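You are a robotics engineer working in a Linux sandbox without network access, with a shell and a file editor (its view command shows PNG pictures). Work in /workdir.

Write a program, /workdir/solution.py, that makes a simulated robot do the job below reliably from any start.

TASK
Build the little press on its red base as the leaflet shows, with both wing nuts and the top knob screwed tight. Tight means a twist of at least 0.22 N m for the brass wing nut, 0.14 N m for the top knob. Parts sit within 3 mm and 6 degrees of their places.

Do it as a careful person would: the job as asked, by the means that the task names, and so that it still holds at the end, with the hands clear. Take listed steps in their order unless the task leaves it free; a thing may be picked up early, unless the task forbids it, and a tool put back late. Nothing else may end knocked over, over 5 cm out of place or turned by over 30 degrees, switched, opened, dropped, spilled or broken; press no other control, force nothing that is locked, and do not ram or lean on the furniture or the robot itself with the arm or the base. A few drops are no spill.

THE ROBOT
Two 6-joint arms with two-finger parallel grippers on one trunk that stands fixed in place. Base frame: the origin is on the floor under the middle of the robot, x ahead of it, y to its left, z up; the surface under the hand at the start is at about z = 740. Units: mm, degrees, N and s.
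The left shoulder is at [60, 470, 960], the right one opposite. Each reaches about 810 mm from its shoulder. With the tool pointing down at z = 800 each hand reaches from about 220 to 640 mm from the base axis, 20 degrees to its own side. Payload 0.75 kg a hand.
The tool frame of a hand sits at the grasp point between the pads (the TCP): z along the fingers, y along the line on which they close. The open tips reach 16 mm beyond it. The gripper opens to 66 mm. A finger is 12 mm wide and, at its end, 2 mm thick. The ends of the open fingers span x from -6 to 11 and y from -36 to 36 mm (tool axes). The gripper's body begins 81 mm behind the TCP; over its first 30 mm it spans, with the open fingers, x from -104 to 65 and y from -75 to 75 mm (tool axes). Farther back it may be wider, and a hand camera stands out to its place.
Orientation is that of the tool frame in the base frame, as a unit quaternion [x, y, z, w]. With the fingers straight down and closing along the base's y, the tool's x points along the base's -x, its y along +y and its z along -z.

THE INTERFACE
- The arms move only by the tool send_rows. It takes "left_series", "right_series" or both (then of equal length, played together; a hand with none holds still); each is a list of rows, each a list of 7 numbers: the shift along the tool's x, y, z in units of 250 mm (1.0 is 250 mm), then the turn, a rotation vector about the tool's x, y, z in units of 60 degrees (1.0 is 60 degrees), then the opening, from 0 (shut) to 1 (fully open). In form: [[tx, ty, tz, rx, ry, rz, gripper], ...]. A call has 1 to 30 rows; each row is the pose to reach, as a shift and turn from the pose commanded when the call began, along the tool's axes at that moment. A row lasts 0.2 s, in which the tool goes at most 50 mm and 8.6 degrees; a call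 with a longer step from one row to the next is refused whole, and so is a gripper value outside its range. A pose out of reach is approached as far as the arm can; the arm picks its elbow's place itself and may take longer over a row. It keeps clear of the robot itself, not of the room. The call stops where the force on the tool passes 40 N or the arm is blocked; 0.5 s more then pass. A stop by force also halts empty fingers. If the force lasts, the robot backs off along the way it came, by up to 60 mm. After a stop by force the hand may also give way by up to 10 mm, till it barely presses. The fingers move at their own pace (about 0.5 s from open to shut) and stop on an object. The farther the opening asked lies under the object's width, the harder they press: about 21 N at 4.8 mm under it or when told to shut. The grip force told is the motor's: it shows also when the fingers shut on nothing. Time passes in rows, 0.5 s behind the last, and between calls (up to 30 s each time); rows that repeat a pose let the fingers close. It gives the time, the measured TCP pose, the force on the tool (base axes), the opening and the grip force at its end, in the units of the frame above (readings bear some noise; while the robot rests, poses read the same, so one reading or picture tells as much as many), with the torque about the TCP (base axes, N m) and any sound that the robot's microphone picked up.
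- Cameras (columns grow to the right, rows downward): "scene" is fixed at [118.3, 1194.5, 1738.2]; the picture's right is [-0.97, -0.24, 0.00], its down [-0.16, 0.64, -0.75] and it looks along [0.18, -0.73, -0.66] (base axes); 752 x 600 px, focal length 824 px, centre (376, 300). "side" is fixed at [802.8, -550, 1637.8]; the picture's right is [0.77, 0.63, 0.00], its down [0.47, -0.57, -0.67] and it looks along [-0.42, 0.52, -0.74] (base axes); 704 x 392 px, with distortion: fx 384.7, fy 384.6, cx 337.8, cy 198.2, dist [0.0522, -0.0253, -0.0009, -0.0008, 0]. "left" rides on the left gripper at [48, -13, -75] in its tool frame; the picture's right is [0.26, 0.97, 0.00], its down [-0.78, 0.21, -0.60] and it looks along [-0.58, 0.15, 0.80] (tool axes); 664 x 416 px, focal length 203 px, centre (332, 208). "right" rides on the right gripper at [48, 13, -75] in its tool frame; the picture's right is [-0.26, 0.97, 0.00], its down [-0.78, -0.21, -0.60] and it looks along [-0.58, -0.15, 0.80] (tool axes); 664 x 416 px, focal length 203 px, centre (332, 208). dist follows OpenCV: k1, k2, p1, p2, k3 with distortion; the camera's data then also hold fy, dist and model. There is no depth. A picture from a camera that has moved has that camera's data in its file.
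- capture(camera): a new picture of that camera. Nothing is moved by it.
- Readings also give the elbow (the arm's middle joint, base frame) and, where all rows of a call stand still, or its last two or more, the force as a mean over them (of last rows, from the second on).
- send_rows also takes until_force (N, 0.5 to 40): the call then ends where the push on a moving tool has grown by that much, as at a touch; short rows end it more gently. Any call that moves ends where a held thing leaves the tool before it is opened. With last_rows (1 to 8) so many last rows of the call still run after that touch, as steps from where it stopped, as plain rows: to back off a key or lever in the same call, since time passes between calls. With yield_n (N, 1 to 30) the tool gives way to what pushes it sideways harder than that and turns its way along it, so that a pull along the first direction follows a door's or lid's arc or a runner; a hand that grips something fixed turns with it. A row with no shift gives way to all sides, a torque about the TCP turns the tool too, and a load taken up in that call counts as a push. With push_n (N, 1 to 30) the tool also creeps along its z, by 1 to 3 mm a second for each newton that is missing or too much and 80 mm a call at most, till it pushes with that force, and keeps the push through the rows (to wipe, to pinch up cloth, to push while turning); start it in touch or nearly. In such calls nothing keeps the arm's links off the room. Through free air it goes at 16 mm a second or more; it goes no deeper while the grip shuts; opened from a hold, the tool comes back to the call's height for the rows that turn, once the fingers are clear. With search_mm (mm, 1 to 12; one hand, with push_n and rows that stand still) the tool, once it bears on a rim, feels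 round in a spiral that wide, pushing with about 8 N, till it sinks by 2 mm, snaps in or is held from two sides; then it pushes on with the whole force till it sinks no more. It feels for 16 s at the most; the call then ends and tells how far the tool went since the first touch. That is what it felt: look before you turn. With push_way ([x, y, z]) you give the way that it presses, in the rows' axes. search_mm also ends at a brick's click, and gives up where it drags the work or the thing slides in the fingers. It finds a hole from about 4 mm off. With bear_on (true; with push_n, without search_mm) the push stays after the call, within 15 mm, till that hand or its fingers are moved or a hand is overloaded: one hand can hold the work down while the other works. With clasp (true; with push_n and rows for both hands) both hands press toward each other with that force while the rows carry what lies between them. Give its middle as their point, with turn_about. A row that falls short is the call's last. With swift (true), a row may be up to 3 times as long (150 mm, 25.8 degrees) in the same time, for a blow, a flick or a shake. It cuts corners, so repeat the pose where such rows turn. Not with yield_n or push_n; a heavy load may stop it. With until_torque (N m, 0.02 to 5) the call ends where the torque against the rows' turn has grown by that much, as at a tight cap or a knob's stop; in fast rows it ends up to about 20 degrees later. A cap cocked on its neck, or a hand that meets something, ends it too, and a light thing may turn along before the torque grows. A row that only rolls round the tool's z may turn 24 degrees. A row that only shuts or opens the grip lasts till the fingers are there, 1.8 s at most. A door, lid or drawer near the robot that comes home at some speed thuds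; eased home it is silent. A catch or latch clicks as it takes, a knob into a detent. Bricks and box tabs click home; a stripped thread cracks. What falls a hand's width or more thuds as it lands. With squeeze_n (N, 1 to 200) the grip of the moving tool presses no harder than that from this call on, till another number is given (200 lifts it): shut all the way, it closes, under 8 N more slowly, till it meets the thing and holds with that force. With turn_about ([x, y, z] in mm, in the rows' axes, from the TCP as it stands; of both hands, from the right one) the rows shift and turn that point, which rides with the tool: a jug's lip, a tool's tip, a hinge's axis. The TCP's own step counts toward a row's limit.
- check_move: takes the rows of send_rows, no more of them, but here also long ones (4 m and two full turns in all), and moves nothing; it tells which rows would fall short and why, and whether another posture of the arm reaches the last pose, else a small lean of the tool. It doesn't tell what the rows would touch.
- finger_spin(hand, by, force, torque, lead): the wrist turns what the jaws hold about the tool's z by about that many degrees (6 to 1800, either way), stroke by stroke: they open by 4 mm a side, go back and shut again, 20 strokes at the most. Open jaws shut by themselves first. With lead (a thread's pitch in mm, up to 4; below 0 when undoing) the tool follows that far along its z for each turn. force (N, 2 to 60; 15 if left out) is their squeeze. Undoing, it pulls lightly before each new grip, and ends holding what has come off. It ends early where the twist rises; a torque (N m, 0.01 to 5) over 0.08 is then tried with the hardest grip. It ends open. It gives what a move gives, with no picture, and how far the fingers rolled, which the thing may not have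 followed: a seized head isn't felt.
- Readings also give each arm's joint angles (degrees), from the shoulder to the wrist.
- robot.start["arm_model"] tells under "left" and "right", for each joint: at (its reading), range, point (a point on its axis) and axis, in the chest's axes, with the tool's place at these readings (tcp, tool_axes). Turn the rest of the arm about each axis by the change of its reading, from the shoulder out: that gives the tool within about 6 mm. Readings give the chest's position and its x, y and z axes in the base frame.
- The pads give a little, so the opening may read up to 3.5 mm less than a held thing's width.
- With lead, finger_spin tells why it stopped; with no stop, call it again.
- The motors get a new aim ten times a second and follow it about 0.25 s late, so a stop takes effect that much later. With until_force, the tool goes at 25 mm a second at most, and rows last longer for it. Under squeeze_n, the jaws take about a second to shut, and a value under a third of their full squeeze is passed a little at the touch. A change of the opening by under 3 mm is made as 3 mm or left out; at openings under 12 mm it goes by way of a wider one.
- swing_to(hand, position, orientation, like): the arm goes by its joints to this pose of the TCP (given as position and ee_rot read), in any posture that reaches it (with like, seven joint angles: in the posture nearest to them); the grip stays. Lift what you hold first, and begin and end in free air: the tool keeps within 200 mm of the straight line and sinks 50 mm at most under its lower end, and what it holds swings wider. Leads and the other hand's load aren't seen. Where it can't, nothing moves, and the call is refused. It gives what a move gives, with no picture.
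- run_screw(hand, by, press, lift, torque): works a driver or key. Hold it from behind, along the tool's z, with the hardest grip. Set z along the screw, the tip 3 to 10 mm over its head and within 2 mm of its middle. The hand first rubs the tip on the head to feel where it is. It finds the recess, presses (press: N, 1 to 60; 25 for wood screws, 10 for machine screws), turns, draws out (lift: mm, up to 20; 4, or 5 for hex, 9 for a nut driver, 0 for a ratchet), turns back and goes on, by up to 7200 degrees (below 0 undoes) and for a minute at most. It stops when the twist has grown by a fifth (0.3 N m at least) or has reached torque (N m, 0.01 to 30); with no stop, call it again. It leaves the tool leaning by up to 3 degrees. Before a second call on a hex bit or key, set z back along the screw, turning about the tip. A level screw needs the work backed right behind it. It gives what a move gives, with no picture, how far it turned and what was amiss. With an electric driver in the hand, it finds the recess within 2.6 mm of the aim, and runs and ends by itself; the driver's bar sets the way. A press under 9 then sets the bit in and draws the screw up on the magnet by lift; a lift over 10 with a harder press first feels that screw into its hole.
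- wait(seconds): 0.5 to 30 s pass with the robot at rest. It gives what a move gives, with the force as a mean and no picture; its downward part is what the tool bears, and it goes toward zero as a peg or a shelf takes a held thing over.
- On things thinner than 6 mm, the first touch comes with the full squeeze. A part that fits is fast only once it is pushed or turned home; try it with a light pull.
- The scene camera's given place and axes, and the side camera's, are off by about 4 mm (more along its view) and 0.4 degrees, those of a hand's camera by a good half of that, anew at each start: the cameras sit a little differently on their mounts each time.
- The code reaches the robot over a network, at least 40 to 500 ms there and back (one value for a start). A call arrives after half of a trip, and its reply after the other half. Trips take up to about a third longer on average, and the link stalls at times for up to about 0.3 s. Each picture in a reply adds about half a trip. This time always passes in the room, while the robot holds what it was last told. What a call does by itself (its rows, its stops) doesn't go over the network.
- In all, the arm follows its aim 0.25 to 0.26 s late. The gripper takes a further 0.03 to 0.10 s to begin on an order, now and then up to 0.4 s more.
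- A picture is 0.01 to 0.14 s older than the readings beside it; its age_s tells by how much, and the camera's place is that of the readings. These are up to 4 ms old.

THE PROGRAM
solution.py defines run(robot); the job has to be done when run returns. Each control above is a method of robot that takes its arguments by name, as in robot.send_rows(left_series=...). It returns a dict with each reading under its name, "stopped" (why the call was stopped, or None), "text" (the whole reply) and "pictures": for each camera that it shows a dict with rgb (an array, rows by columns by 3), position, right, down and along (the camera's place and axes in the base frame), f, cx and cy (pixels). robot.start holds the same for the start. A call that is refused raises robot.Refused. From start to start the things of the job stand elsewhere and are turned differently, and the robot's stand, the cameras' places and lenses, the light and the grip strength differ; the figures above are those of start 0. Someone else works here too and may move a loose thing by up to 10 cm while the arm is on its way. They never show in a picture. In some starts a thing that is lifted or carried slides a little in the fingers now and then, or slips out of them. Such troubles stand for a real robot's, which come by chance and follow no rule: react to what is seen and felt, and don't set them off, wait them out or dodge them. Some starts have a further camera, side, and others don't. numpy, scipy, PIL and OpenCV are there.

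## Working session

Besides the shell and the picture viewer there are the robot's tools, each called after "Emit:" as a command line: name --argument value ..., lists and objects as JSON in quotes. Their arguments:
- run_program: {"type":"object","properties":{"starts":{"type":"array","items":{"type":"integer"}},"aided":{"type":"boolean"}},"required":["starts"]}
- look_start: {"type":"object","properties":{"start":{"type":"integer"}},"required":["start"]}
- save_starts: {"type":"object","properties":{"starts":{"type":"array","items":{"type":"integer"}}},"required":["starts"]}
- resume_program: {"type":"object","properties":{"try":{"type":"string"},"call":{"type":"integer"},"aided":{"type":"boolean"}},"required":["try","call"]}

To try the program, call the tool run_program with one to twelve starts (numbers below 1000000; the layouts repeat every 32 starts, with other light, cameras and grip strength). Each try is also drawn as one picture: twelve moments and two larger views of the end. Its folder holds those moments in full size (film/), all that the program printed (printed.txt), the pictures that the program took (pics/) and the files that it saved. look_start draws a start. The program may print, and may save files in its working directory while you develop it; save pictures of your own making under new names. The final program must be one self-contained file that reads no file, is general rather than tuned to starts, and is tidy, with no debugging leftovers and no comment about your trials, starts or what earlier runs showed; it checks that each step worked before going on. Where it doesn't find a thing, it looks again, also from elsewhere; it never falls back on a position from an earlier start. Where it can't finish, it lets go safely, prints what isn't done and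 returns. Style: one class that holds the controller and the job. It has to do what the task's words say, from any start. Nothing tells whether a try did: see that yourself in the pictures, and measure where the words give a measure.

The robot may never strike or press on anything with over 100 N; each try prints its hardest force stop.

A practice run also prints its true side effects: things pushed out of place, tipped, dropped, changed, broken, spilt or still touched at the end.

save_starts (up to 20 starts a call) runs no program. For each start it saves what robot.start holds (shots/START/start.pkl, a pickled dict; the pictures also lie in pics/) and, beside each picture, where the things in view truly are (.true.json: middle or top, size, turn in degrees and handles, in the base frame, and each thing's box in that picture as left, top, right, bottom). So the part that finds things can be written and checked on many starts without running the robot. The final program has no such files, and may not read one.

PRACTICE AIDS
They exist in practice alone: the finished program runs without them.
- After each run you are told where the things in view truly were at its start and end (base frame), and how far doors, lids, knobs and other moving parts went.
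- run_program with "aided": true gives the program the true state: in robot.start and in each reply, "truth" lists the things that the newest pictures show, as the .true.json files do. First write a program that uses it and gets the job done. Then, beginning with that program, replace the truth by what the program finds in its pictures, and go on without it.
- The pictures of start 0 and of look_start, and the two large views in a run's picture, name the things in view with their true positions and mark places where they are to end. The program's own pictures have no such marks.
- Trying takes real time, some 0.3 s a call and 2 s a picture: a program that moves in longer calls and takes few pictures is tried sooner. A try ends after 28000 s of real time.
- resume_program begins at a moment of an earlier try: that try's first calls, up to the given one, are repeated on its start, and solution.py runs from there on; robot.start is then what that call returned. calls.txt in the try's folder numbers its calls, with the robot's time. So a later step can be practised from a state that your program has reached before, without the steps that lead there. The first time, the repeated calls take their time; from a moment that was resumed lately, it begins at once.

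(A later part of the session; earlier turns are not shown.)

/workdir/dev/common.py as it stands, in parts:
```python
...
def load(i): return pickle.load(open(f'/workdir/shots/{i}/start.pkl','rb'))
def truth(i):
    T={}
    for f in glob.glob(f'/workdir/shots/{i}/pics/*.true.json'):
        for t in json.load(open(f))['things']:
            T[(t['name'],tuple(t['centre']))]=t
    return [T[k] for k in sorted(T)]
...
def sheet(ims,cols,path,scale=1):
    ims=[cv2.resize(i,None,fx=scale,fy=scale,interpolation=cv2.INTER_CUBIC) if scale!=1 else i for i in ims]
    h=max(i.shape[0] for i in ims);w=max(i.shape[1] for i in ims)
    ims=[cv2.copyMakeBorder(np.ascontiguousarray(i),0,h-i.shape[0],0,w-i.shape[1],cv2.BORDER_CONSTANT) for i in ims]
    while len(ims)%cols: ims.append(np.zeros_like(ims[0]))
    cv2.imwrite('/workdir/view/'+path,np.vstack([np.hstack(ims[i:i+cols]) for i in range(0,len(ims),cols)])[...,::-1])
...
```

```bash
cd /workdir; cat dev/devrun.py; cat solution.py; cat dev/show.py dev/dbg.py dev/common.py; cat dev/t17.py; cat dev/build.sh
```

```text
import os
os.environ['OMP_NUM_THREADS']='1'; os.environ['OPENBLAS_NUM_THREADS']='1'
from dbg import *
import copy, traceback
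cv2.setNumThreads(1)
class Proxy:
    def __init__(s,robot): s.r=robot; s.n=0; s.start=robot.start; s.Refused=robot.Refused; s.truth=robot.start.get('truth'); s.last=robot.start; s.t=0; s.calls=[]
    def __getattr__(s,name):
        f=getattr(s.r,name)
        def call(**kw):
            r=f(**kw); s.n+=1
            if r.get('truth'): s.truth=r['truth']
            if 'time_s' in r: s.t=r['time_s']
            if name!='capture': s.last=r
            s.calls.append((s.n,name,kw,{k:v for k,v in r.items() if k not in('pictures',)}))
            if r.get('stopped'): print('   STOPPED',s.n,r['stopped'])
            if 'sound' in r.get('text','') or 'heard' in r.get('text',''): print('   SOUND',s.n,[l for l in r['text'].split('\n') if 'sound' in l or 'heard' in l])
            return r
        return call
def short(T): return '[%.1f %.1f %.1f yaw %.1f tilt %.1f]'%(*T[:3,3],yaw_of(T),tilt_of(T))
class Dev(PressBuilder):
    def __init__(s,robot,resume=None):
        p=Proxy(robot); s.verbose=1
        if resume:
            st=pickle.load(open(f'/workdir/runs/{resume}.pkl','rb')); p.n=st.pop('n'); s.__dict__.update(st); s.robot=p
            for part in s.parts: part.kind=KINDS[part.kind]
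            for a in s.arms: a.free_force=getattr(a,'free_force',3.5)
        else: super().__init__(p)
        os.makedirs('views',exist_ok=True); s.lastview=None
    def say(s,*a): print('%d %.0fs'%(s.robot.n,s.robot.t),*a,flush=True)
    def checkpoint(s,name):
        kinds=[p.kind for p in s.parts]
        for p in s.parts: p.kind=p.kind.name
        st={k:v for k,v in s.__dict__.items() if k not in('robot','lastview','verbose')}; st['n']=s.robot.n
        pickle.dump(st,open(f'ck_{name}.pkl','wb'))
        for p,k in zip(s.parts,kinds): p.kind=k
        s.say('CHECKPOINT',name)
    def keep(s,view,arm,fits):
        d=dict(rgb=cv2.imencode('.png',view.rgb)[1],hidden=cv2.imencode('.png',view.hidden)[1],focal=view.focal,centre=view.centre,size=view.size,pose=view.pose,white=view.white,fits=fits,
               bodies=[('base',s.base)]+[(p.kind.name,p.pose) for p in s.parts],truth=s.robot.truth)
        if arm: d.update(side=arm.side,gap=arm.gap,mount=arm.mount,joints=arm.joints,tool=tool_pose(arm),held=arm.held and arm.held.kind.name,grip=arm.grip)
        pickle.dump(d,open('views/%04d.pkl'%view.n,'wb'))
    def look(s,arm):
        v=super().look(arm); v.n=s.robot.n; v.arm=arm; v.fits=[]; s.keep(v,arm,[]); return v
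    def fixed_look(s,cam):
        p=s.robot.capture(camera=cam)['pictures'][cam]; v=make_view(p,given_pose(p)); v.n=s.robot.n; v.fits=[]; v.arm=None; s.keep(v,None,[]); return v
    def nearest_truth(s,name,pose):
        c=[t for t in s.robot.truth or [] if NAMES.get(t['name'])==name]
        if not c: return None
        return min(c,key=lambda t:np.linalg.norm(true_pose(t)[:3,3]-pose[:3,3]))
    def tell(s,name,pose):
        t=s.nearest_truth(name,pose)
        if not t: return ''
        return 'true %s y%d t%d z%s'%(np.array(t['centre']).astype(int),t['yaw'],t['tilt'],np.array(t['foot_top_z']).astype(int))
    def measure(s,view,part,doubt,search=0.,**kw):
        before=part.pose; f=super().measure(view,part,doubt,search,**kw)
        view.fits.append((part.kind.name,before,f.pose,f.quality)); s.keep(view,view.arm,view.fits)
        if s.verbose: s.say('  fit',part.kind.name,'q%.2f w%d'%(f.quality,f.weight),short(f.pose),'moved',to_twist(inverse(before)@f.pose).round(1),s.tell(part.kind.name,f.pose))
        return f
    def sight_base(s,arm,view,others=()):
        before=view.pose; n=len(arm.sightings); f=super().sight_base(arm,view,others)
        view.fits.append(('base',s.base,f.pose,f.quality)); s.keep(view,view.arm,view.fits)
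        s.say('  base',arm.side,'q%.2f w%d'%(f.quality,f.weight),'pred',to_twist(inverse(s.base)@before@inverse(view.pose)@f.pose).round(1),'post',to_twist(inverse(s.base)@f.pose).round(1),len(arm.sightings)>n)
        return f
    def settle(s,arm,goal,within,below,point=FINGERTIP):
        s.trace=(goal,point,[])
        try: super().settle(arm,goal,within,below,point)
        finally:
            if s.verbose>1: s.say('  settle',' '.join(s.trace[2]),s.miss(arm,goal,point)[1].round(1),'elbow %d'%arm.joints[2])
            s.trace=None
    def lower(s,arm,goal,point,slack=0.):
        s.trace=(goal,point,[]); r=super().lower(arm,goal,point,slack)
        if s.verbose>1: s.say('  lower',' '.join(s.trace[2]),s.miss(arm,goal,point)[1].round(1))
        s.trace=None; return r
    def slide(s,arm,*a,**k):
        super().slide(arm,*a,**k)
        if getattr(s,'trace',None): s.trace[2].append('S(%.1f %.1f %.1f)'%(*-s.miss(arm,*s.trace[:2])[0],))
    def nudge(s,arm,*a,**k):
        super().nudge(arm,*a,**k)
        if getattr(s,'trace',None): s.trace[2].append('(%.1f %.1f %.1f|%.0f)'%(*-s.miss(arm,*s.trace[:2])[0],arm.reply[arm.side+'_contact_force'][2]))
    def wiggle(s,arm,*a,**k):
        z=tool_pose(arm)[2,3]; super().wiggle(arm,*a,**k); s.say('  wiggle sank %.1f'%(z-tool_pose(arm)[2,3]))
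    def note(s,view,f):
        view.fits.append(('base',s.base,f.pose,f.quality)); s.keep(view,view.arm,view.fits)
        s.say('  base q%.2f w%d'%(f.quality,f.weight),to_twist(inverse(s.base)@f.pose).round(1))
    def plan_for(s,name,places,relays=True):
        kind=KINDS[name]; layers=height_map([b for b in s.bodies(*[p for p in s.parts if not p.placed])])
        place=max(places,key=lambda p:grasp_costs(s.arms,kind,p@kind.turns,8,kind.lift,layers,3.5).min()); goals=place@kind.turns; plans=[]
        for part in s.parts:
            if part.kind is kind and not part.placed:
                layers=height_map(s.bodies(part)); plans.append(plan_carry(s.arms,part,goals,grasp_costs(s.arms,kind,goals,8,kind.lift,layers,3.5),layers,relays))
        p=min(plans,key=lambda p:p.cost); p.place=place
        s.say('PLAN',name,p.arm.side,'cost %.1f'%p.cost,'final',p.final,'lean %d %d'%(180-tilt_of(p.part.pose@p.grasp),180-tilt_of(p.target@p.grasp)),short(p.part.pose),'->',short(p.target))
        return p
    def set_gap(s,arm,gap,**kw):
        super().set_gap(arm,gap,**kw)
        if s.verbose: s.say('  gap',round(gap,1),'->',arm.gap,'force',arm.reply[arm.side+'_grasp_force'])
    def start_with_truth(s):
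        st=s.robot.start; views=[make_view(p,given_pose(p)) for p in st['pictures'].values()]
        s.base,_=find_base(views); s.leaflet=s.base@shift(350,0,0)@turn(Z,-90); T={}
        for t in st['truth']: T[tuple(t['centre'])]=t
        for a in s.arms: s.park(a)
        views=[s.fixed_look(c) for c in('scene','side') if c in st['pictures']]
        for t in s.robot.truth: T[tuple(t['centre'])]=t
        s.base,_=find_base(views)
        f=max((fit_shape(v,SHAPES['base'],s.base,spread(10,10,.1,.1,.1,.1),search=15) for v in views),key=lambda f:f.quality)
        s.base=shift(*f.pose[:2,3],TABLE_Z); s.say('base',s.base[:2,3],f.quality)
        s.parts=[SimpleNamespace(kind=KINDS[NAMES[t['name']]],pose=true_pose(t),shunned=0,placed=False) for t in T.values() if NAMES.get(t['name']) in KINDS]
        s.say(len(s.parts),'parts')
    def resync(s,arm):
        s.take_readings(arm,s.robot.start if 'left_position' in s.robot.start else s.robot.wait(seconds=.5)); arm.aim=arm.joints+joint_play(arm.joints)[0]; arm.parked=False
    def state(s,arm,text=''):
        r=arm.reply; T=tool_pose(arm); s.say(text,'tip',apply(inverse(s.base)@T,FINGERTIP).round(1),'yaw %.1f'%yaw_of(T),'lag',(arm.aim-arm.joints).round(1),'F',r[arm.side+'_contact_force'],'T',r[arm.side+'_ft_torque'],'gap',arm.gap)
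    def finish(s):
        pickle.dump(s.robot.calls,open('calls.pkl','wb'))
def guarded(d,f):
    try: f(d)
    except Exception: traceback.print_exc(file=__import__('sys').stdout)
    d.finish()
import sys; sys.path.insert(0,'/workdir/dev')
from devrun import *
def roll(d,arm,to,first=False,**k):
    aim=arm.aim.copy(); aim[5]=to; return d.send(arm,[arm.aim]*first+[aim],quick_roll=True,**k)
def tq(arm):
    return -np.dot(arm.reply[arm.side+'_ft_torque'],tool_pose(arm)[:3,2])
def about(p,a): return shift(*p)@turn(Z,a)@shift(*-p)
def driver(arm,p,lean,depth,r):
    w=p-arm.shoulder[:3,3]; T=shift(*p)@turn(Z,np.degrees(np.arctan2(w[1],w[0])))@turn(Y,-lean)@DOWN@shift(z=-depth)
    j=joints_for(arm,T); j[5]=r; return tool_pose(arm,j)
def put_on(d,name,place,tests):
    while True:
        plan=d.plan_for(name,[place]); 
        if plan.final: plan.grasp=plan.grasp@shift(2.6,0,2)
        d.pick_up(plan)
        if plan.final: break
        d.set_down(plan)
    arm=plan.arm
    d.travel(arm,shift(z=25)@plan.target@inverse(arm.grip)); goal=d.sight_place(arm,plan.target)
    d.slide(arm,shift(z=20)@goal,shift(z=14)@goal); goal=d.sight_place(arm,plan.target); target=plan.target
    for angle in tests:
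        point=arm.grip[:3,3]
        d.settle(arm,shift(z=7)@goal,.6,4,point); d.lower(arm,goal,point); d.state(arm,'down'); d.sight_place(arm,target)
        if angle:
            T=tool_pose(arm); c=apply(T,point)
            d.drive(arm,joints_for(arm,shift(z=-2)@about(c,-np.linspace(0,angle,angle//7+2)[1:])@T),free=False); d.state(arm,'turned %d'%angle); d.sight_place(arm,target)
            target=target@turn(Z,-angle); goal=target@inverse(arm.grip)
        z=tool_pose(arm)[2,3]
        for k in range(8):
            d.nudge(arm,(0,0,4),0,point); d.state(arm,'pull')
            if tool_pose(arm)[2,3]>z+2.5: break
        goal=d.sight_place(arm,target); t=d.nearest_truth(name,target)
        if t['foot_top_z'][0]<place[2,3]+2: d.say('ENGAGED'); break
    part=plan.part; d.let_go(arm,plan.width+16,35); part.pose=target; part.placed=True; d.measure(d.look(arm),part,spread(1,1,2,.5,.5,8)); return part,arm
def nut(d):
    part,arm=put_on(d,'nut',d.base@shift(0,-88,153),(0,15,15,30,40))
    lean=25; p=apply(d.base,(0,-88,148.5+16*np.sin(np.radians(lean))+4)); d.set_opening(arm,26)
    T=driver(arm,p,lean,12,0); wing=wrap(np.degrees(np.arctan2(T[1,1],T[0,1]))-yaw_of(part.pose),180)-30
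    d.travel(arm,shift(z=40)@driver(arm,p,lean,12,wrap(wing+20,180)-80)); point=np.array([0,0,12.])
    for stroke in range(22):
        entry=wrap(wing+20,180)-80; T=driver(arm,p,lean,12,entry)
        up=joints_for(arm,shift(z=34)@tool_pose(arm)) if stroke else arm.joints; back=joints_for(arm,shift(z=34)@T)
        d.drive(arm,[up]); d.drive(arm,[back],quick_roll=True,free=False)
        d.drive(arm,[joints_for(arm,shift(z=10)@T),joints_for(arm,shift(z=1)@T)]); d.say('miss',d.miss(arm,T,point)[0].round(1))
        way=d.miss(arm,T,point)[0]
        if np.abs(way).max()>1.5: d.step_down(arm,T,point,max(-way[2],0)); d.say('miss',d.miss(arm,T,point)[0].round(1))
        why=roll(d,arm,100,until_torque=.12); d.state(arm,'stroke %d %.2f'%(stroke,tq(arm))); wing=arm.joints[5]
        if stroke%2==0 or why: d.look(arm); d.say(d.tell('nut',part.pose))
        if why:
            while arm.aim[5]<167 and tq(arm)<1.0:
                roll(d,arm,arm.aim[5]+4); d.state(arm,'tight %.2f roll %.1f'%(tq(arm),arm.joints[5])); wing=arm.joints[5]
            d.look(arm); d.say(d.tell('nut',part.pose))
            if tq(arm)>.6: break
            roll(d,arm,arm.joints[5]-8)
    roll(d,arm,arm.joints[5]-8); d.slide(arm,shift(z=50)@tool_pose(arm)); d.measure(d.look(arm),part,spread(1,1,6,.5,.5,30))
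def top(d):
    beam=d.base@shift(z=74)@turn(Z,90)
    while True:
        plan=d.plan_for('wheel',[beam@shift(z=96)]); d.pick_up(plan)
        if plan.final: break
        d.set_down(plan)
    d.bring_in(plan,13.5,(0,0,0)); d.let_go(plan.arm,26); plan.part.placed=True; d.measure(d.look(plan.arm),plan.part,spread(2,2,2,1,1,4)); d.checkpoint('wheel')
    part,arm=put_on(d,'knob',beam@shift(z=114),(0,15,15,20)); d.checkpoint('knobon')
    for arm,lean,strokes,half in ((d.arms[1],30,5,35),(d.arms[0],0,12,150)):
        p=apply(part.pose,(0,0,16.5)); d.set_opening(arm,40); T=driver(arm,p,lean,10,-half); point=np.array([0,0,10.])
        d.travel(arm,shift(z=30)@T); d.measure(d.look(arm),part,spread(1,1,2,.5,.5,8)); d.settle(arm,T,1,1.5,point)
        for stroke in range(strokes):
            d.set_opening(arm,0); why=roll(d,arm,half,True,squeeze_n=8 if lean else 6); d.state(arm,'stroke %d %.2f'%(stroke,tq(arm))); t=tq(arm)
            d.look(arm); d.say(d.tell('knob',part.pose),arm.reply[arm.side+'_grasp_force'])
            d.set_opening(arm,38); roll(d,arm,-half,True)
            if not lean: d.nudge(arm,(0,0,-.8))
            if t>.13 and not lean: break
        if not lean:
            for sq in (6,10,14,200):
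                d.set_opening(arm,0); d.send(arm,[arm.aim],hold=1,squeeze_n=sq)
                for k in range(7):
                    roll(d,arm,arm.aim[5]+7); d.state(arm,'tight sq %d %.2f roll %.1f'%(sq,tq(arm),arm.joints[5]))
                d.look(arm); d.say(d.tell('knob',part.pose),arm.reply[arm.side+'_grasp_force'])
                d.set_gap(arm,38)
        d.send(arm,[arm.aim],squeeze_n=200); d.slide(arm,shift(z=50)@tool_pose(arm))
def job(d):
    d.verbose=2
    nut(d); d.checkpoint('nutdone'); top(d)
def run(robot): guarded(Dev(robot,'016_start0/ck_beam'),job)
from dbg import *
import sys
# show.py run n1 n2 ... [raw] [full] [cols=3] [size=600]
run=sys.argv[1]; opt=dict(a.split('=') if '=' in a else (a,1) for a in sys.argv[2:] if not a[0].isdigit()); N=view_numbers(run); ns=[]
for a in sys.argv[2:]:
    if a[0].isdigit(): lo,hi=(a.split('-')*2)[:2]; ns+=[n for n in N if int(lo)<=n<=int(hi)]
ims=[]
for n in ns:
    v=load_view(run,n); items=[(SHAPES[f[0]],f[2]) for f in v.fits if f[0] in SHAPES]
    if 'guess' in opt: items=[(SHAPES[f[0]],f[1]) for f in v.fits if f[0] in SHAPES]
    others=[(SHAPES[k],T) for k,T in v.bodies if not any(k==f[0] and np.linalg.norm(T[:3,3]-f[2][:3,3])<15 for f in v.fits)]
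    if 'all' in opt: items+=others; others=[]
    crop=(0,0,*v.size) if 'full' in opt else (tuple(map(int,opt['crop'].split(','))) if 'crop' in opt else None)
    if 'raw' in opt and crop is None and items:
        u=np.vstack([expected_edges(v,sh,inverse(v.pose)@T,[]).pixels for sh,T in items]); crop=np.r_[np.maximum(u.min(0)-12,0),np.minimum(u.max(0)+12,v.size)].astype(int) if len(u) else None
    ims.append(overlay(v,[] if 'raw' in opt else items,others,int(opt.get('size',600)),crop,text='%d '%n+' '.join('%s %.2f'%(f[0],f[3]) for f in v.fits)))
sheet(ims,int(opt.get('cols',3)),opt.get('out','a')+'.png')
import pickle, glob, time, json
import press
from press import *
from common import load, truth, sheet, gam, plot
np.set_printoptions(suppress=True,linewidth=200,precision=2)
def logs(*names): return [r for n in names for r in pickle.load(open(f'/workdir/runs/{n}/log.pkl','rb'))]
def campose(p): return from_axes(p['position'],[p[a] for a in('right','down','along')])
def nominal_mount(h):
    s=1 if h=='left' else -1
    return from_axes([47.6,-12.5*s,-75],np.array([[.2563*s,-.7756,-.5769],[.9666,.2056*s,.153*s],[0,-.5968,.8024]]).T)
def overlay(view,items,others=(),scale=3,crop=None,pad=12,g=.7,text=None):
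    B=inverse(view.pose); items=[(s,B@T) for s,T in items]; others=[(s,B@T) for s,T in others]
    pts=[expected_edges(view,sh,T,[o for o in items if o[1] is not T]+others,most=4000).pixels for sh,T in items]; u=np.vstack(pts) if pts else np.zeros((0,2))
    if crop is None: crop=np.r_[np.maximum(u.min(0)-pad,0),np.minimum(u.max(0)+pad,view.size)].astype(int) if len(u) else (0,0,*view.size)
    crop=np.array(crop)
    im=gam(view.rgb[crop[1]:crop[3],crop[0]:crop[2]],g)
    if scale>20: scale=scale/max(im.shape[:2])
    im=cv2.resize(im,None,fx=scale,fy=scale,interpolation=cv2.INTER_CUBIC)
    for k,p in enumerate(pts):
        for q in (p-crop[:2]+.5)*scale-.5: cv2.circle(im,(int(q[0]*4),int(q[1]*4)),4,[(0,255,0),(0,255,255),(0,90,255),(255,0,255)][k%4],-1,cv2.LINE_AA,2)
    if text: cv2.putText(im,text,(4,14),0,.5,(255,255,255),3); cv2.putText(im,text,(4,14),0,.5,(0,0,200),1)
    return im
NAMES={'drain plate':'plate','stave panel':'stave','press hoop':'hoop','press beam':'beam','hand wheel':'wheel','brass wing nut':'nut','top knob':'knob','leaflet':'leaflet'}
def true_pose(t):
    c=np.array(t['centre'],float); R=turn(Z,t['yaw']); k=NAMES[t['name']]
    if k=='nut':
        R=R@turn(X,t['tilt']); return shift(*c)@R@shift(z=-11.5)
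    return shift(*c)@R@shift(z=-t['size'][2]/2 if t['tilt'] or t['foot_top_z'][0]!=740 else 740-c[2])
def load_view(run,n):
    d=pickle.load(open(f'/workdir/runs/{run}/views/%04d.pkl'%n,'rb')); v=SimpleNamespace(**d); v.rgb=cv2.imdecode(d['rgb'],1); v.hidden=cv2.imdecode(d['hidden'],0); v.n=n
    v.tones=(v.rgb/v.white).astype(np.float32)@OPPONENT.T; return v
def view_numbers(run): return sorted(int(f[-8:-4]) for f in glob.glob(f'/workdir/runs/{run}/views/*.pkl'))
import pickle, json, glob, cv2, numpy as np
def load(i): return pickle.load(open(f'/workdir/shots/{i}/start.pkl','rb'))
def truth(i):
    T={}
    for f in glob.glob(f'/workdir/shots/{i}/pics/*.true.json'):
        for t in json.load(open(f))['things']:
            T[(t['name'],tuple(t['centre']))]=t
    return [T[k] for k in sorted(T)]
def proj(c,P):
    P=np.asarray(P,float)-c['position']
    x=P@c['right'];y=P@c['down'];z=P@c['along']
    x=x/z;y=y/z
    if 'dist' in c:
        k1,k2,p1,p2,k3=c['dist'];r2=x*x+y*y
        d=1+k1*r2+k2*r2*r2+k3*r2**3
        x,y=x*d+2*p1*x*y+p2*(r2+2*x*x),y*d+p1*(r2+2*y*y)+2*p2*x*y
    return np.stack([c['f']*x+c['cx'],c.get('fy',c['f'])*y+c['cy']],-1)
def ortho(c,x0,x1,y0,y1,z,res):
    xs=np.arange(x1,x0,-res);ys=np.arange(y1,y0,-res)
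    X,Y=np.meshgrid(xs,ys,indexing='ij')
    uv=proj(c,np.stack([X,Y,np.full_like(X,z,dtype=float)],-1)).astype(np.float32)
    return cv2.remap(c['rgb'],uv[...,0],uv[...,1],cv2.INTER_CUBIC)
def sheet(ims,cols,path,scale=1):
    ims=[cv2.resize(i,None,fx=scale,fy=scale,interpolation=cv2.INTER_CUBIC) if scale!=1 else i for i in ims]
    h=max(i.shape[0] for i in ims);w=max(i.shape[1] for i in ims)
    ims=[cv2.copyMakeBorder(np.ascontiguousarray(i),0,h-i.shape[0],0,w-i.shape[1],cv2.BORDER_CONSTANT) for i in ims]
    while len(ims)%cols: ims.append(np.zeros_like(ims[0]))
    cv2.imwrite('/workdir/view/'+path,np.vstack([np.hstack(ims[i:i+cols]) for i in range(0,len(ims),cols)])[...,::-1])
def gam(im,g=0.7): return (255*(im/255.)**g).astype(np.uint8)
COL=[(220,30,30),(30,120,220),(30,160,30),(230,140,0),(150,50,200),(0,170,170),(120,80,30),(230,80,170),(90,90,90),(160,160,0),(0,0,0),(0,0,160)]
def plot(series,title='',W=630,H=480,lines=False):
    im=np.full((H,W,3),255,np.uint8); A=np.vstack([np.c_[s[0],s[1]] for s in series if len(s[0])]); lo,hi=A.min(0),A.max(0); pad=(hi-lo)*.06+1e-6; lo-=pad; hi+=pad
    px=lambda x,y:(int(45+(x-lo[0])/(hi[0]-lo[0])*(W-50)),int(H-22-(y-lo[1])/(hi[1]-lo[1])*(H-26)))
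    for a in(0,1):
        st=10**np.floor(np.log10((hi[a]-lo[a])/4)); st*=max(k for k in(1,2,5) if st*k<=(hi[a]-lo[a])/4)
        for t in np.arange(np.ceil(lo[a]/st)*st,hi[a],st):
            p,q=(px(t,lo[1]),px(t,hi[1])) if a==0 else (px(lo[0],t),px(hi[0],t)); cv2.line(im,p,q,(220,220,220))
            cv2.putText(im,'%g'%round(t,4),(p[0]-10,H-6) if a==0 else (2,p[1]+4),0,.4,(0,0,0))
    for k,s in enumerate(series):
        c=COL[(s[2] if len(s)>2 else k)%12]; P=[px(x,y) for x,y in zip(s[0],s[1])]
        for p in P: cv2.circle(im,p,3,c,-1 if len(s)<4 or s[3] else 1,cv2.LINE_AA)
        if lines and P: cv2.polylines(im,[np.array(P)],False,c,1,cv2.LINE_AA)
    cv2.putText(im,title,(60,16),0,.55,(0,0,0)); return im
from dbg import *
import sys
B=pickle.load(open('bases.pkl','rb'))
def arm(side,s): 
    sh=shift(60,470*s,960); return SimpleNamespace(side=side,shoulder=sh,stand=sh,offsets=np.zeros(6))
arms=[arm('left',1),arm('right',-1)]
for i in map(int,sys.argv[1:]):
    base=B[i]@shift(4,0,0); t0=time.time()
    parts=[SimpleNamespace(kind=KINDS[NAMES[t['name']]],pose=true_pose(t),shunned=0,placed=False) for t in truth(i) if NAMES.get(t['name']) in KINDS]
    fixed=[(SHAPES['base'],base),(SHAPES['leaflet'],base@shift(350,0,0)@turn(Z,-90))]
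    places=[('plate',[base@shift(z=14)])]+[('stave',[base@turn(Z,72*k)@shift(50,0,14) for k in range(5)])]+[('hoop',[base@shift(z=93)]),('beam',[base@shift(z=74)@turn(Z,90)]),('nut',[base@shift(0,y,152) for y in(-88,88)]),('wheel',[base@shift(z=167)]),('knob',[base@shift(z=186)])]
    out=[]
    for name,P in places:
        kind=KINDS[name]
        while P:
            best=None
            layers=height_map(fixed+[(p.kind.shape,p.pose) for p in parts if p.placed])
            Q=max(P,key=lambda p:grasp_costs(arms,kind,p@kind.turns,8,kind.lift,layers,3.5).min())
            for relays in (False,True):
              for part in parts:
                if part.kind is not kind or part.placed: continue
                layers=height_map(fixed+[(p.kind.shape,p.pose) for p in parts if p is not part])
                goals=Q@kind.turns; ag=grasp_costs(arms,kind,goals,8,kind.lift,layers,3.5)
                pl=plan_carry(arms,part,goals,ag,layers,relays)
                if best is None or pl.cost<best.cost: best=pl
              if best.cost<RELAY_COST+3: break
            if not np.isfinite(best.cost): out.append(name+' FAIL goal %.1f start %s'%(ag.min(),[(p.pose[:2,3].round(),grasp_costs(arms,kind,p.pose[None],kind.spare,35,height_map(fixed+[(o.kind.shape,o.pose) for o in parts if o is not p])).min().round(1)) for p in parts if p.kind is kind and not p.placed])); break
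            lean=lambda T:round(180-tilt_of(T@best.grasp))
            out.append('%s%s %s %.1f(%d,%d)'%(name,'' if best.final else '~',best.arm.side[0],best.cost,lean(best.part.pose),lean(best.target)))
            best.part.pose=best.rest
            if best.final:
                best.part.placed=True; P=[p for p in P if np.linalg.norm(p[:3,3]-best.target[:3,3])>1]
                if name=='hoop': best.part.pose=base@shift(z=70)
    print(i,base[:2,3],'%.0fs'%(time.time()-t0),'; '.join(out),flush=True)
#!/bin/bash
cat /workdir/dev/src/*.py > /workdir/dev/press.py
```

View /workdir/start0/pics/000_scene.png

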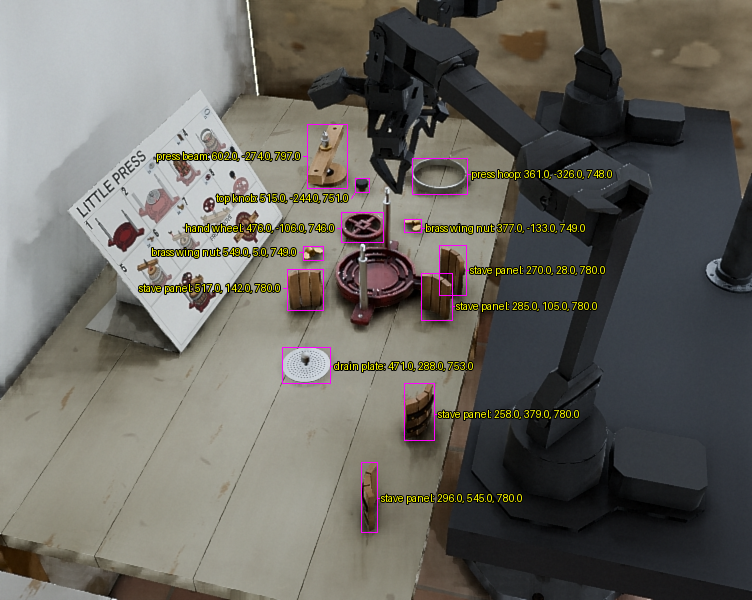

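```bash
cd /workdir/dev; ./build.sh; export OMP_NUM_THREADS=1 OPENBLAS_NUM_THREADS=1; (python t17.py 0 1 2 3 4 5 6 7 8 9 > a.txt 2>&1 &) ; python t17.py 10 11 12 13 14 15 16 17 18 19 > b.txt 2>&1; sleep 20; cat a.txt b.txt | sed 's/stave /s/g'; python - <<'E'
from dbg import *
for i in range(20):
    print(i,[(t['centre'],t['yaw'],t['tilt']) for t in truth(i) if 'nut' in t['name']])
E
```

```text
0 [407.  59.] 21s plate l 0.0(0,0); sl 1.7(0,0); sl 0.3(0,0); sl 0.4(10,10); sl 0.2(0,0); sl 0.1(0,0); hoop r 2.4(0,0); beam r 1.9(21,21); nut~ r 13.0(15,15); nut~ r 7.3(37,22); nut r 0.0(0,0); nut~ r 19.2(32,32); nut~ r 7.3(37,22); nut l 0.0(0,0); wheel r 1.7(20,20); knob r 1.8(21,21)
1 [410. -46.] 13s plate r 3.1(31,31); sr 3.1(30,30); sl 2.5(30,30); sl 1.1(10,10); sr 5.2(30,30); sl 0.2(0,0); hoop r 2.2(0,0); beam r 0.3(0,0); nut~ r 7.2(27,33); nut l 0.0(0,0); nut~ r 7.3(27,33); nut r 0.1(0,0); wheel r 0.2(0,0); knob r 0.2(0,0)
2 [461.  -4.] 16s plate l 1.1(10,10); sl 2.8(30,30); sl 4.2(30,30); sl 7.8(0,0); stave~ l 8.0(20,20); sl 0.2(0,0); stave~ r 11.8(32,32); sr 0.4(0,0); hoop r 2.3(0,0); beam r 2.4(32,32); nut~ r 7.3(37,22); nut r 0.0(0,0); nut~ l 7.5(27,33); nut l 0.0(0,0); wheel r 0.7(10,10); knob r 1.2(21,21)
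3 [458. -52.] 16s plate l 4.8(31,31); sl 2.9(30,30); stave~ l 6.2(0,0); sr 1.1(10,10); stave~ l 6.5(0,0); sr 1.2(10,10); stave~ l 11.4(30,30); sr 0.4(0,0); sr 11.6(50,50); hoop r 2.2(0,0); beam r 0.6(10,10); nut~ r 8.0(16,43); nut l 0.3(10,10); nut FAIL goal 0.0 start [(array([560., -22.]), np.float64(inf))]; wheel r 0.1(0,0); knob r 0.2(10,10)
4 [461.  47.] 16s plate l 1.5(10,10); sl 1.1(20,20); sl 2.6(10,10); sl 3.0(30,30); sl 0.4(0,0); sl 0.5(0,0); hoop r 3.3(21,21); beam r 2.5(32,32); nut~ r 7.4(37,22); nut r 0.2(10,10); nut~ l 27.9(46,46); nut~ r 7.3(37,22); nut l 0.0(0,0); wheel r 2.8(30,30); knob l 2.1(21,21)
5 [461. -49.] 15s plate l 3.6(31,31); sr 1.0(20,20); sr 3.0(30,30); sl 2.9(30,30); sl 1.2(20,20); sl 4.8(10,10); hoop r 2.2(0,0); beam r 1.4(21,21); nut~ l 7.6(27,33); nut l 0.2(10,10); nut~ l 25.1(32,32); nut~ r 7.1(27,33); nut r 0.0(0,0); wheel r 0.2(0,0); knob r 0.2(10,10)
6 [449.  44.] 16s plate l 0.2(10,10); sl 3.1(30,30); sl 0.9(10,10); sl 1.4(10,10); sl 0.4(0,0); sl 1.8(10,10); hoop r 2.7(10,10); beam r 2.7(32,32); nut~ r 8.5(16,43); nut r 0.3(10,10); nut~ l 12.9(4,4); nut~ l 7.2(27,33); nut l 0.0(0,0); wheel r 4.8(40,40); knob r 2.5(31,31)
7 [461.  -1.] 16s plate~ l 9.4(31,31); plate l 1.0(10,10); sl 2.4(30,30); sl 3.9(30,30); sl 3.1(30,30); sr 0.3(10,10); stave~ l 7.0(20,20); sr 0.4(0,0); hoop r 2.3(0,0); beam r 1.1(21,21); nut~ l 7.3(37,22); nut r 0.0(0,0); nut~ r 12.7(15,15); nut~ r 7.1(27,33); nut l 0.0(0,0); wheel FAIL goal 0.4 start [(array([632., -37.]), np.float64(inf))]; knob r 2.1(21,21)
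8 [401. -43.] 12s plate l 0.7(10,10); sl 3.1(30,30); sr 1.3(20,20); sl 5.6(40,40); sl 2.3(30,30); sl 3.1(30,30); hoop r 2.2(0,0); beam r 0.1(0,0); nut~ r 7.2(27,33); nut l 0.0(0,0); nut~ r 7.5(27,33); nut r 0.1(0,0); wheel r 0.0(0,0); knob l 1.0(21,21)
9 [410. -46.] 14s plate l 1.2(21,21); sl 3.1(30,30); sl 2.6(30,30); sl 0.9(10,10); stave~ l 5.7(0,0); sr 0.6(10,10); stave~ l 9.8(40,40); sr 0.7(0,0); hoop r 2.2(0,0); beam r 0.1(0,0); nut~ r 7.5(27,33); nut l 0.0(0,0); nut~ r 9.8(6,54); nut r 0.1(0,0); wheel r 0.0(0,0); knob r 0.2(0,0)
10 [413. -67.] 14s plate l 5.1(31,31); sr 1.6(10,10); sr 0.6(0,0); stave~ l 5.7(0,0); sr 0.4(10,10); sl 1.5(20,20); sr 5.1(30,30); hoop r 2.3(0,0); beam r 0.2(0,0); nut~ r 7.6(27,33); nut l 0.3(10,10); nut~ r 8.0(27,33); nut r 0.3(10,10); wheel r 0.0(0,0); knob r 0.0(0,0)
11 [ 407. -145.] 28s plate r 0.2(10,10); sr 0.9(10,10); stave~ l 5.5(0,0); sr 0.4(10,10); stave~ l 5.4(0,0); sr 0.3(10,10); sl 4.0(40,40); stave~ l 10.4(21,21); sr 0.0(0,0); hoop r 2.2(0,0); beam r 0.2(0,0); nut~ r 13.6(15,15); nut~ r 7.8(27,33); nut r 0.4(10,10); nut~ r 14.4(25,25); nut~ l 7.4(27,33); nut r 0.0(0,0); wheel r 0.0(0,0); knob r 0.0(0,0)
12 [452. 104.] 10s plate l 0.0(0,0); sl 0.2(10,10); sl 0.2(0,0); sl 1.3(0,0); sl 0.1(0,0); stave~ l 7.9(20,20); sl 0.3(0,0); hoop r 4.8(32,32); beam r 5.9(42,42); nut~ r 9.0(16,43); nut l 0.3(10,10); nut FAIL goal 0.0 start [(array([611.,  47.]), np.float64(inf))]; wheel r 4.9(40,40); knob l 0.2(0,0)
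13 [404.  -1.] 22s plate l 0.2(10,10); sl 1.0(10,10); sl 1.2(10,10); sl 3.1(30,30); sl 0.5(0,0); stave~ l 5.7(10,10); sr 0.4(0,0); hoop r 2.2(0,0); beam r 0.3(10,10); nut~ l 17.9(36,36); nut~ l 7.2(37,22); nut l 0.0(0,0); nut~ l 30.2(32,32); nut~ l 7.5(27,33); nut r 0.3(0,0); wheel r 0.2(0,0); knob r 1.3(21,21)
14 [518.   2.] 14s plate l 3.6(21,21); sFAIL goal 3.8 start [(array([370., 359.]), np.float64(0.0)), (array([425., 475.]), np.float64(0.0)), (array([468., 203.]), np.float64(0.0)), (array([473., 270.]), np.float64(0.0)), (array([636., 129.]), np.float64(1.1))]; hoop r 1.2(21,21); beam~ r 17.1(32,32); beam r 4.1(31,31); nut~ l 7.5(37,22); nut l 0.2(10,10); nut~ r 7.5(27,33); nut r 0.2(10,10); wheel r 3.1(30,30); knob l 2.2(31,31)
15 [ 419. -151.] 22s plate r 0.0(0,0); sr 0.2(10,10); sr 0.3(0,0); sr 3.0(30,30); stave~ l 5.8(0,0); sr 0.4(10,10); stave~ l 11.1(40,40); sr 0.0(0,0); hoop r 2.2(0,0); beam r 0.4(0,0); nut~ r 13.0(4,4); nut~ r 7.2(27,33); nut r 0.0(0,0); nut~ r 19.6(11,11); nut~ r 7.1(37,22); nut r 0.0(0,0); wheel r 0.0(0,0); knob r 0.0(0,0)
16 [506.  50.] 6s plate l 1.1(21,21); sl 2.8(30,30); sl 2.9(30,30); sl 3.1(30,30); sl 0.3(0,0); sl 0.5(10,10); hoop r 4.7(32,32); beam~ r 15.6(52,52); beam l 1.1(21,21); nut~ r 8.1(37,22); nut r 1.0(21,21); nut FAIL goal 0.0 start [(array([631., -29.]), np.float64(inf))]; wheel r 4.1(30,30); knob r 4.4(42,42)
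17 [410.  62.] 9s plate l 1.5(21,21); sl 1.5(0,0); sl 0.2(0,0); sl 0.3(0,0); sl 0.6(10,10); sl 0.4(0,0); hoop r 2.6(0,0); beam r 2.3(32,32); nut~ r 12.5(4,4); nut~ r 7.4(37,22); nut r 0.2(10,10); nut FAIL goal 0.0 start [(array([489., -58.]), np.float64(inf))]; wheel r 1.7(20,20); knob r 2.7(31,31)
18 [455.  -1.] 11s plate l 0.7(10,10); sl 2.6(30,30); sl 3.8(30,30); sl 3.1(30,30); sl 2.3(30,30); stave~ l 11.8(32,32); sl 0.3(0,0); hoop r 2.3(0,0); beam r 1.1(21,21); nut~ r 7.2(27,33); nut r 0.0(0,0); nut~ l 7.4(16,43); nut l 0.0(0,0); wheel r 1.0(10,10); knob r 2.2(31,31)
19 [416.  47.] 15s plate l 0.0(0,0); sl 3.2(30,30); sl 0.7(10,10); sl 0.2(0,0); sl 0.8(10,10); sl 0.0(0,0); hoop r 2.3(0,0); beam l 2.5(21,21); nut~ r 10.5(38,22); nut r 0.0(0,0); nut~ l 24.4(32,32); nut~ l 7.2(37,22); nut l 0.0(0,0); wheel r 1.7(20,20); knob r 1.3(21,21)
0 [([377.0, -133.0, 749.0], 135.0, 90), ([549.0, 5.0, 749.0], -129.0, 90)]
1 [([328.0, -202.0, 749.0], 31.0, 90), ([502.0, -254.0, 749.0], -24.0, 90)]
2 [([328.0, 107.0, 749.0], 127.0, 90), ([479.0, -216.0, 749.0], 11.0, 90)]
3 [([320.0, -122.0, 749.0], -47.0, 90), ([549.0, -21.0, 749.0], -97.0, 90)]
4 [([459.0, -449.0, 749.0], 109.0, 90), ([572.0, 66.0, 749.0], -2.0, 90)]
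5 [([347.0, 71.0, 749.0], -84.0, 90), ([577.0, 52.0, 749.0], 115.0, 90)]
6 [([314.0, 118.0, 749.0], 0.0, 90), ([323.0, -88.0, 749.0], 109.0, 90)]
7 [([315.0, 104.0, 749.0], 152.0, 90), ([586.0, -180.0, 749.0], 140.0, 90)]
8 [([428.0, -301.0, 749.0], 95.0, 90), ([579.0, -147.0, 749.0], -113.0, 90)]
9 [([551.0, -471.0, 749.0], 139.0, 90), ([600.0, -313.0, 749.0], 172.0, 90)]
10 [([292.0, -78.0, 749.0], -61.0, 90), ([501.0, -183.0, 749.0], 37.0, 90)]
11 [([284.0, -206.0, 749.0], -171.0, 90), ([470.0, -260.0, 749.0], -148.0, 90)]
12 [([387.0, -312.0, 749.0], -38.0, 90), ([616.0, 37.0, 749.0], 27.0, 90)]
13 [([477.0, 96.0, 749.0], 105.0, 90), ([529.0, 27.0, 749.0], -7.0, 90)]
14 [([380.0, 7.0, 749.0], -88.0, 90), ([443.0, 122.0, 749.0], -90.0, 90)]
15 [([525.0, -221.0, 749.0], -80.0, 90), ([558.0, -81.0, 749.0], 57.0, 90)]
16 [([396.0, -460.0, 749.0], 3.0, 90), ([620.0, -32.0, 749.0], -75.0, 90)]
17 [([283.0, -32.0, 749.0], 139.0, 90), ([480.0, -51.0, 749.0], -128.0, 90)]
18 [([347.0, 52.0, 749.0], -141.0, 90), ([353.0, -65.0, 749.0], -6.0, 90)]
19 [([277.0, 29.0, 749.0], 13.0, 90), ([457.0, 134.0, 749.0], -133.0, 90)]
```

```bash
cd /workdir/dev; cat > t30.py <<'E'
from dbg import *
ims=[]
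for i in range(20):
    s=load(i); im=s['pictures']['scene']['rgb'][40:460,0:560].copy()
    cv2.putText(im,'%d %s'%(i,'side' if 'side' in s['pictures'] else ''),(5,25),0,.8,(255,0,0),2)
    ims.append(im)
sheet(ims,5,'a.png',.68)
E
python t30.py
```

```text
(no output)
```

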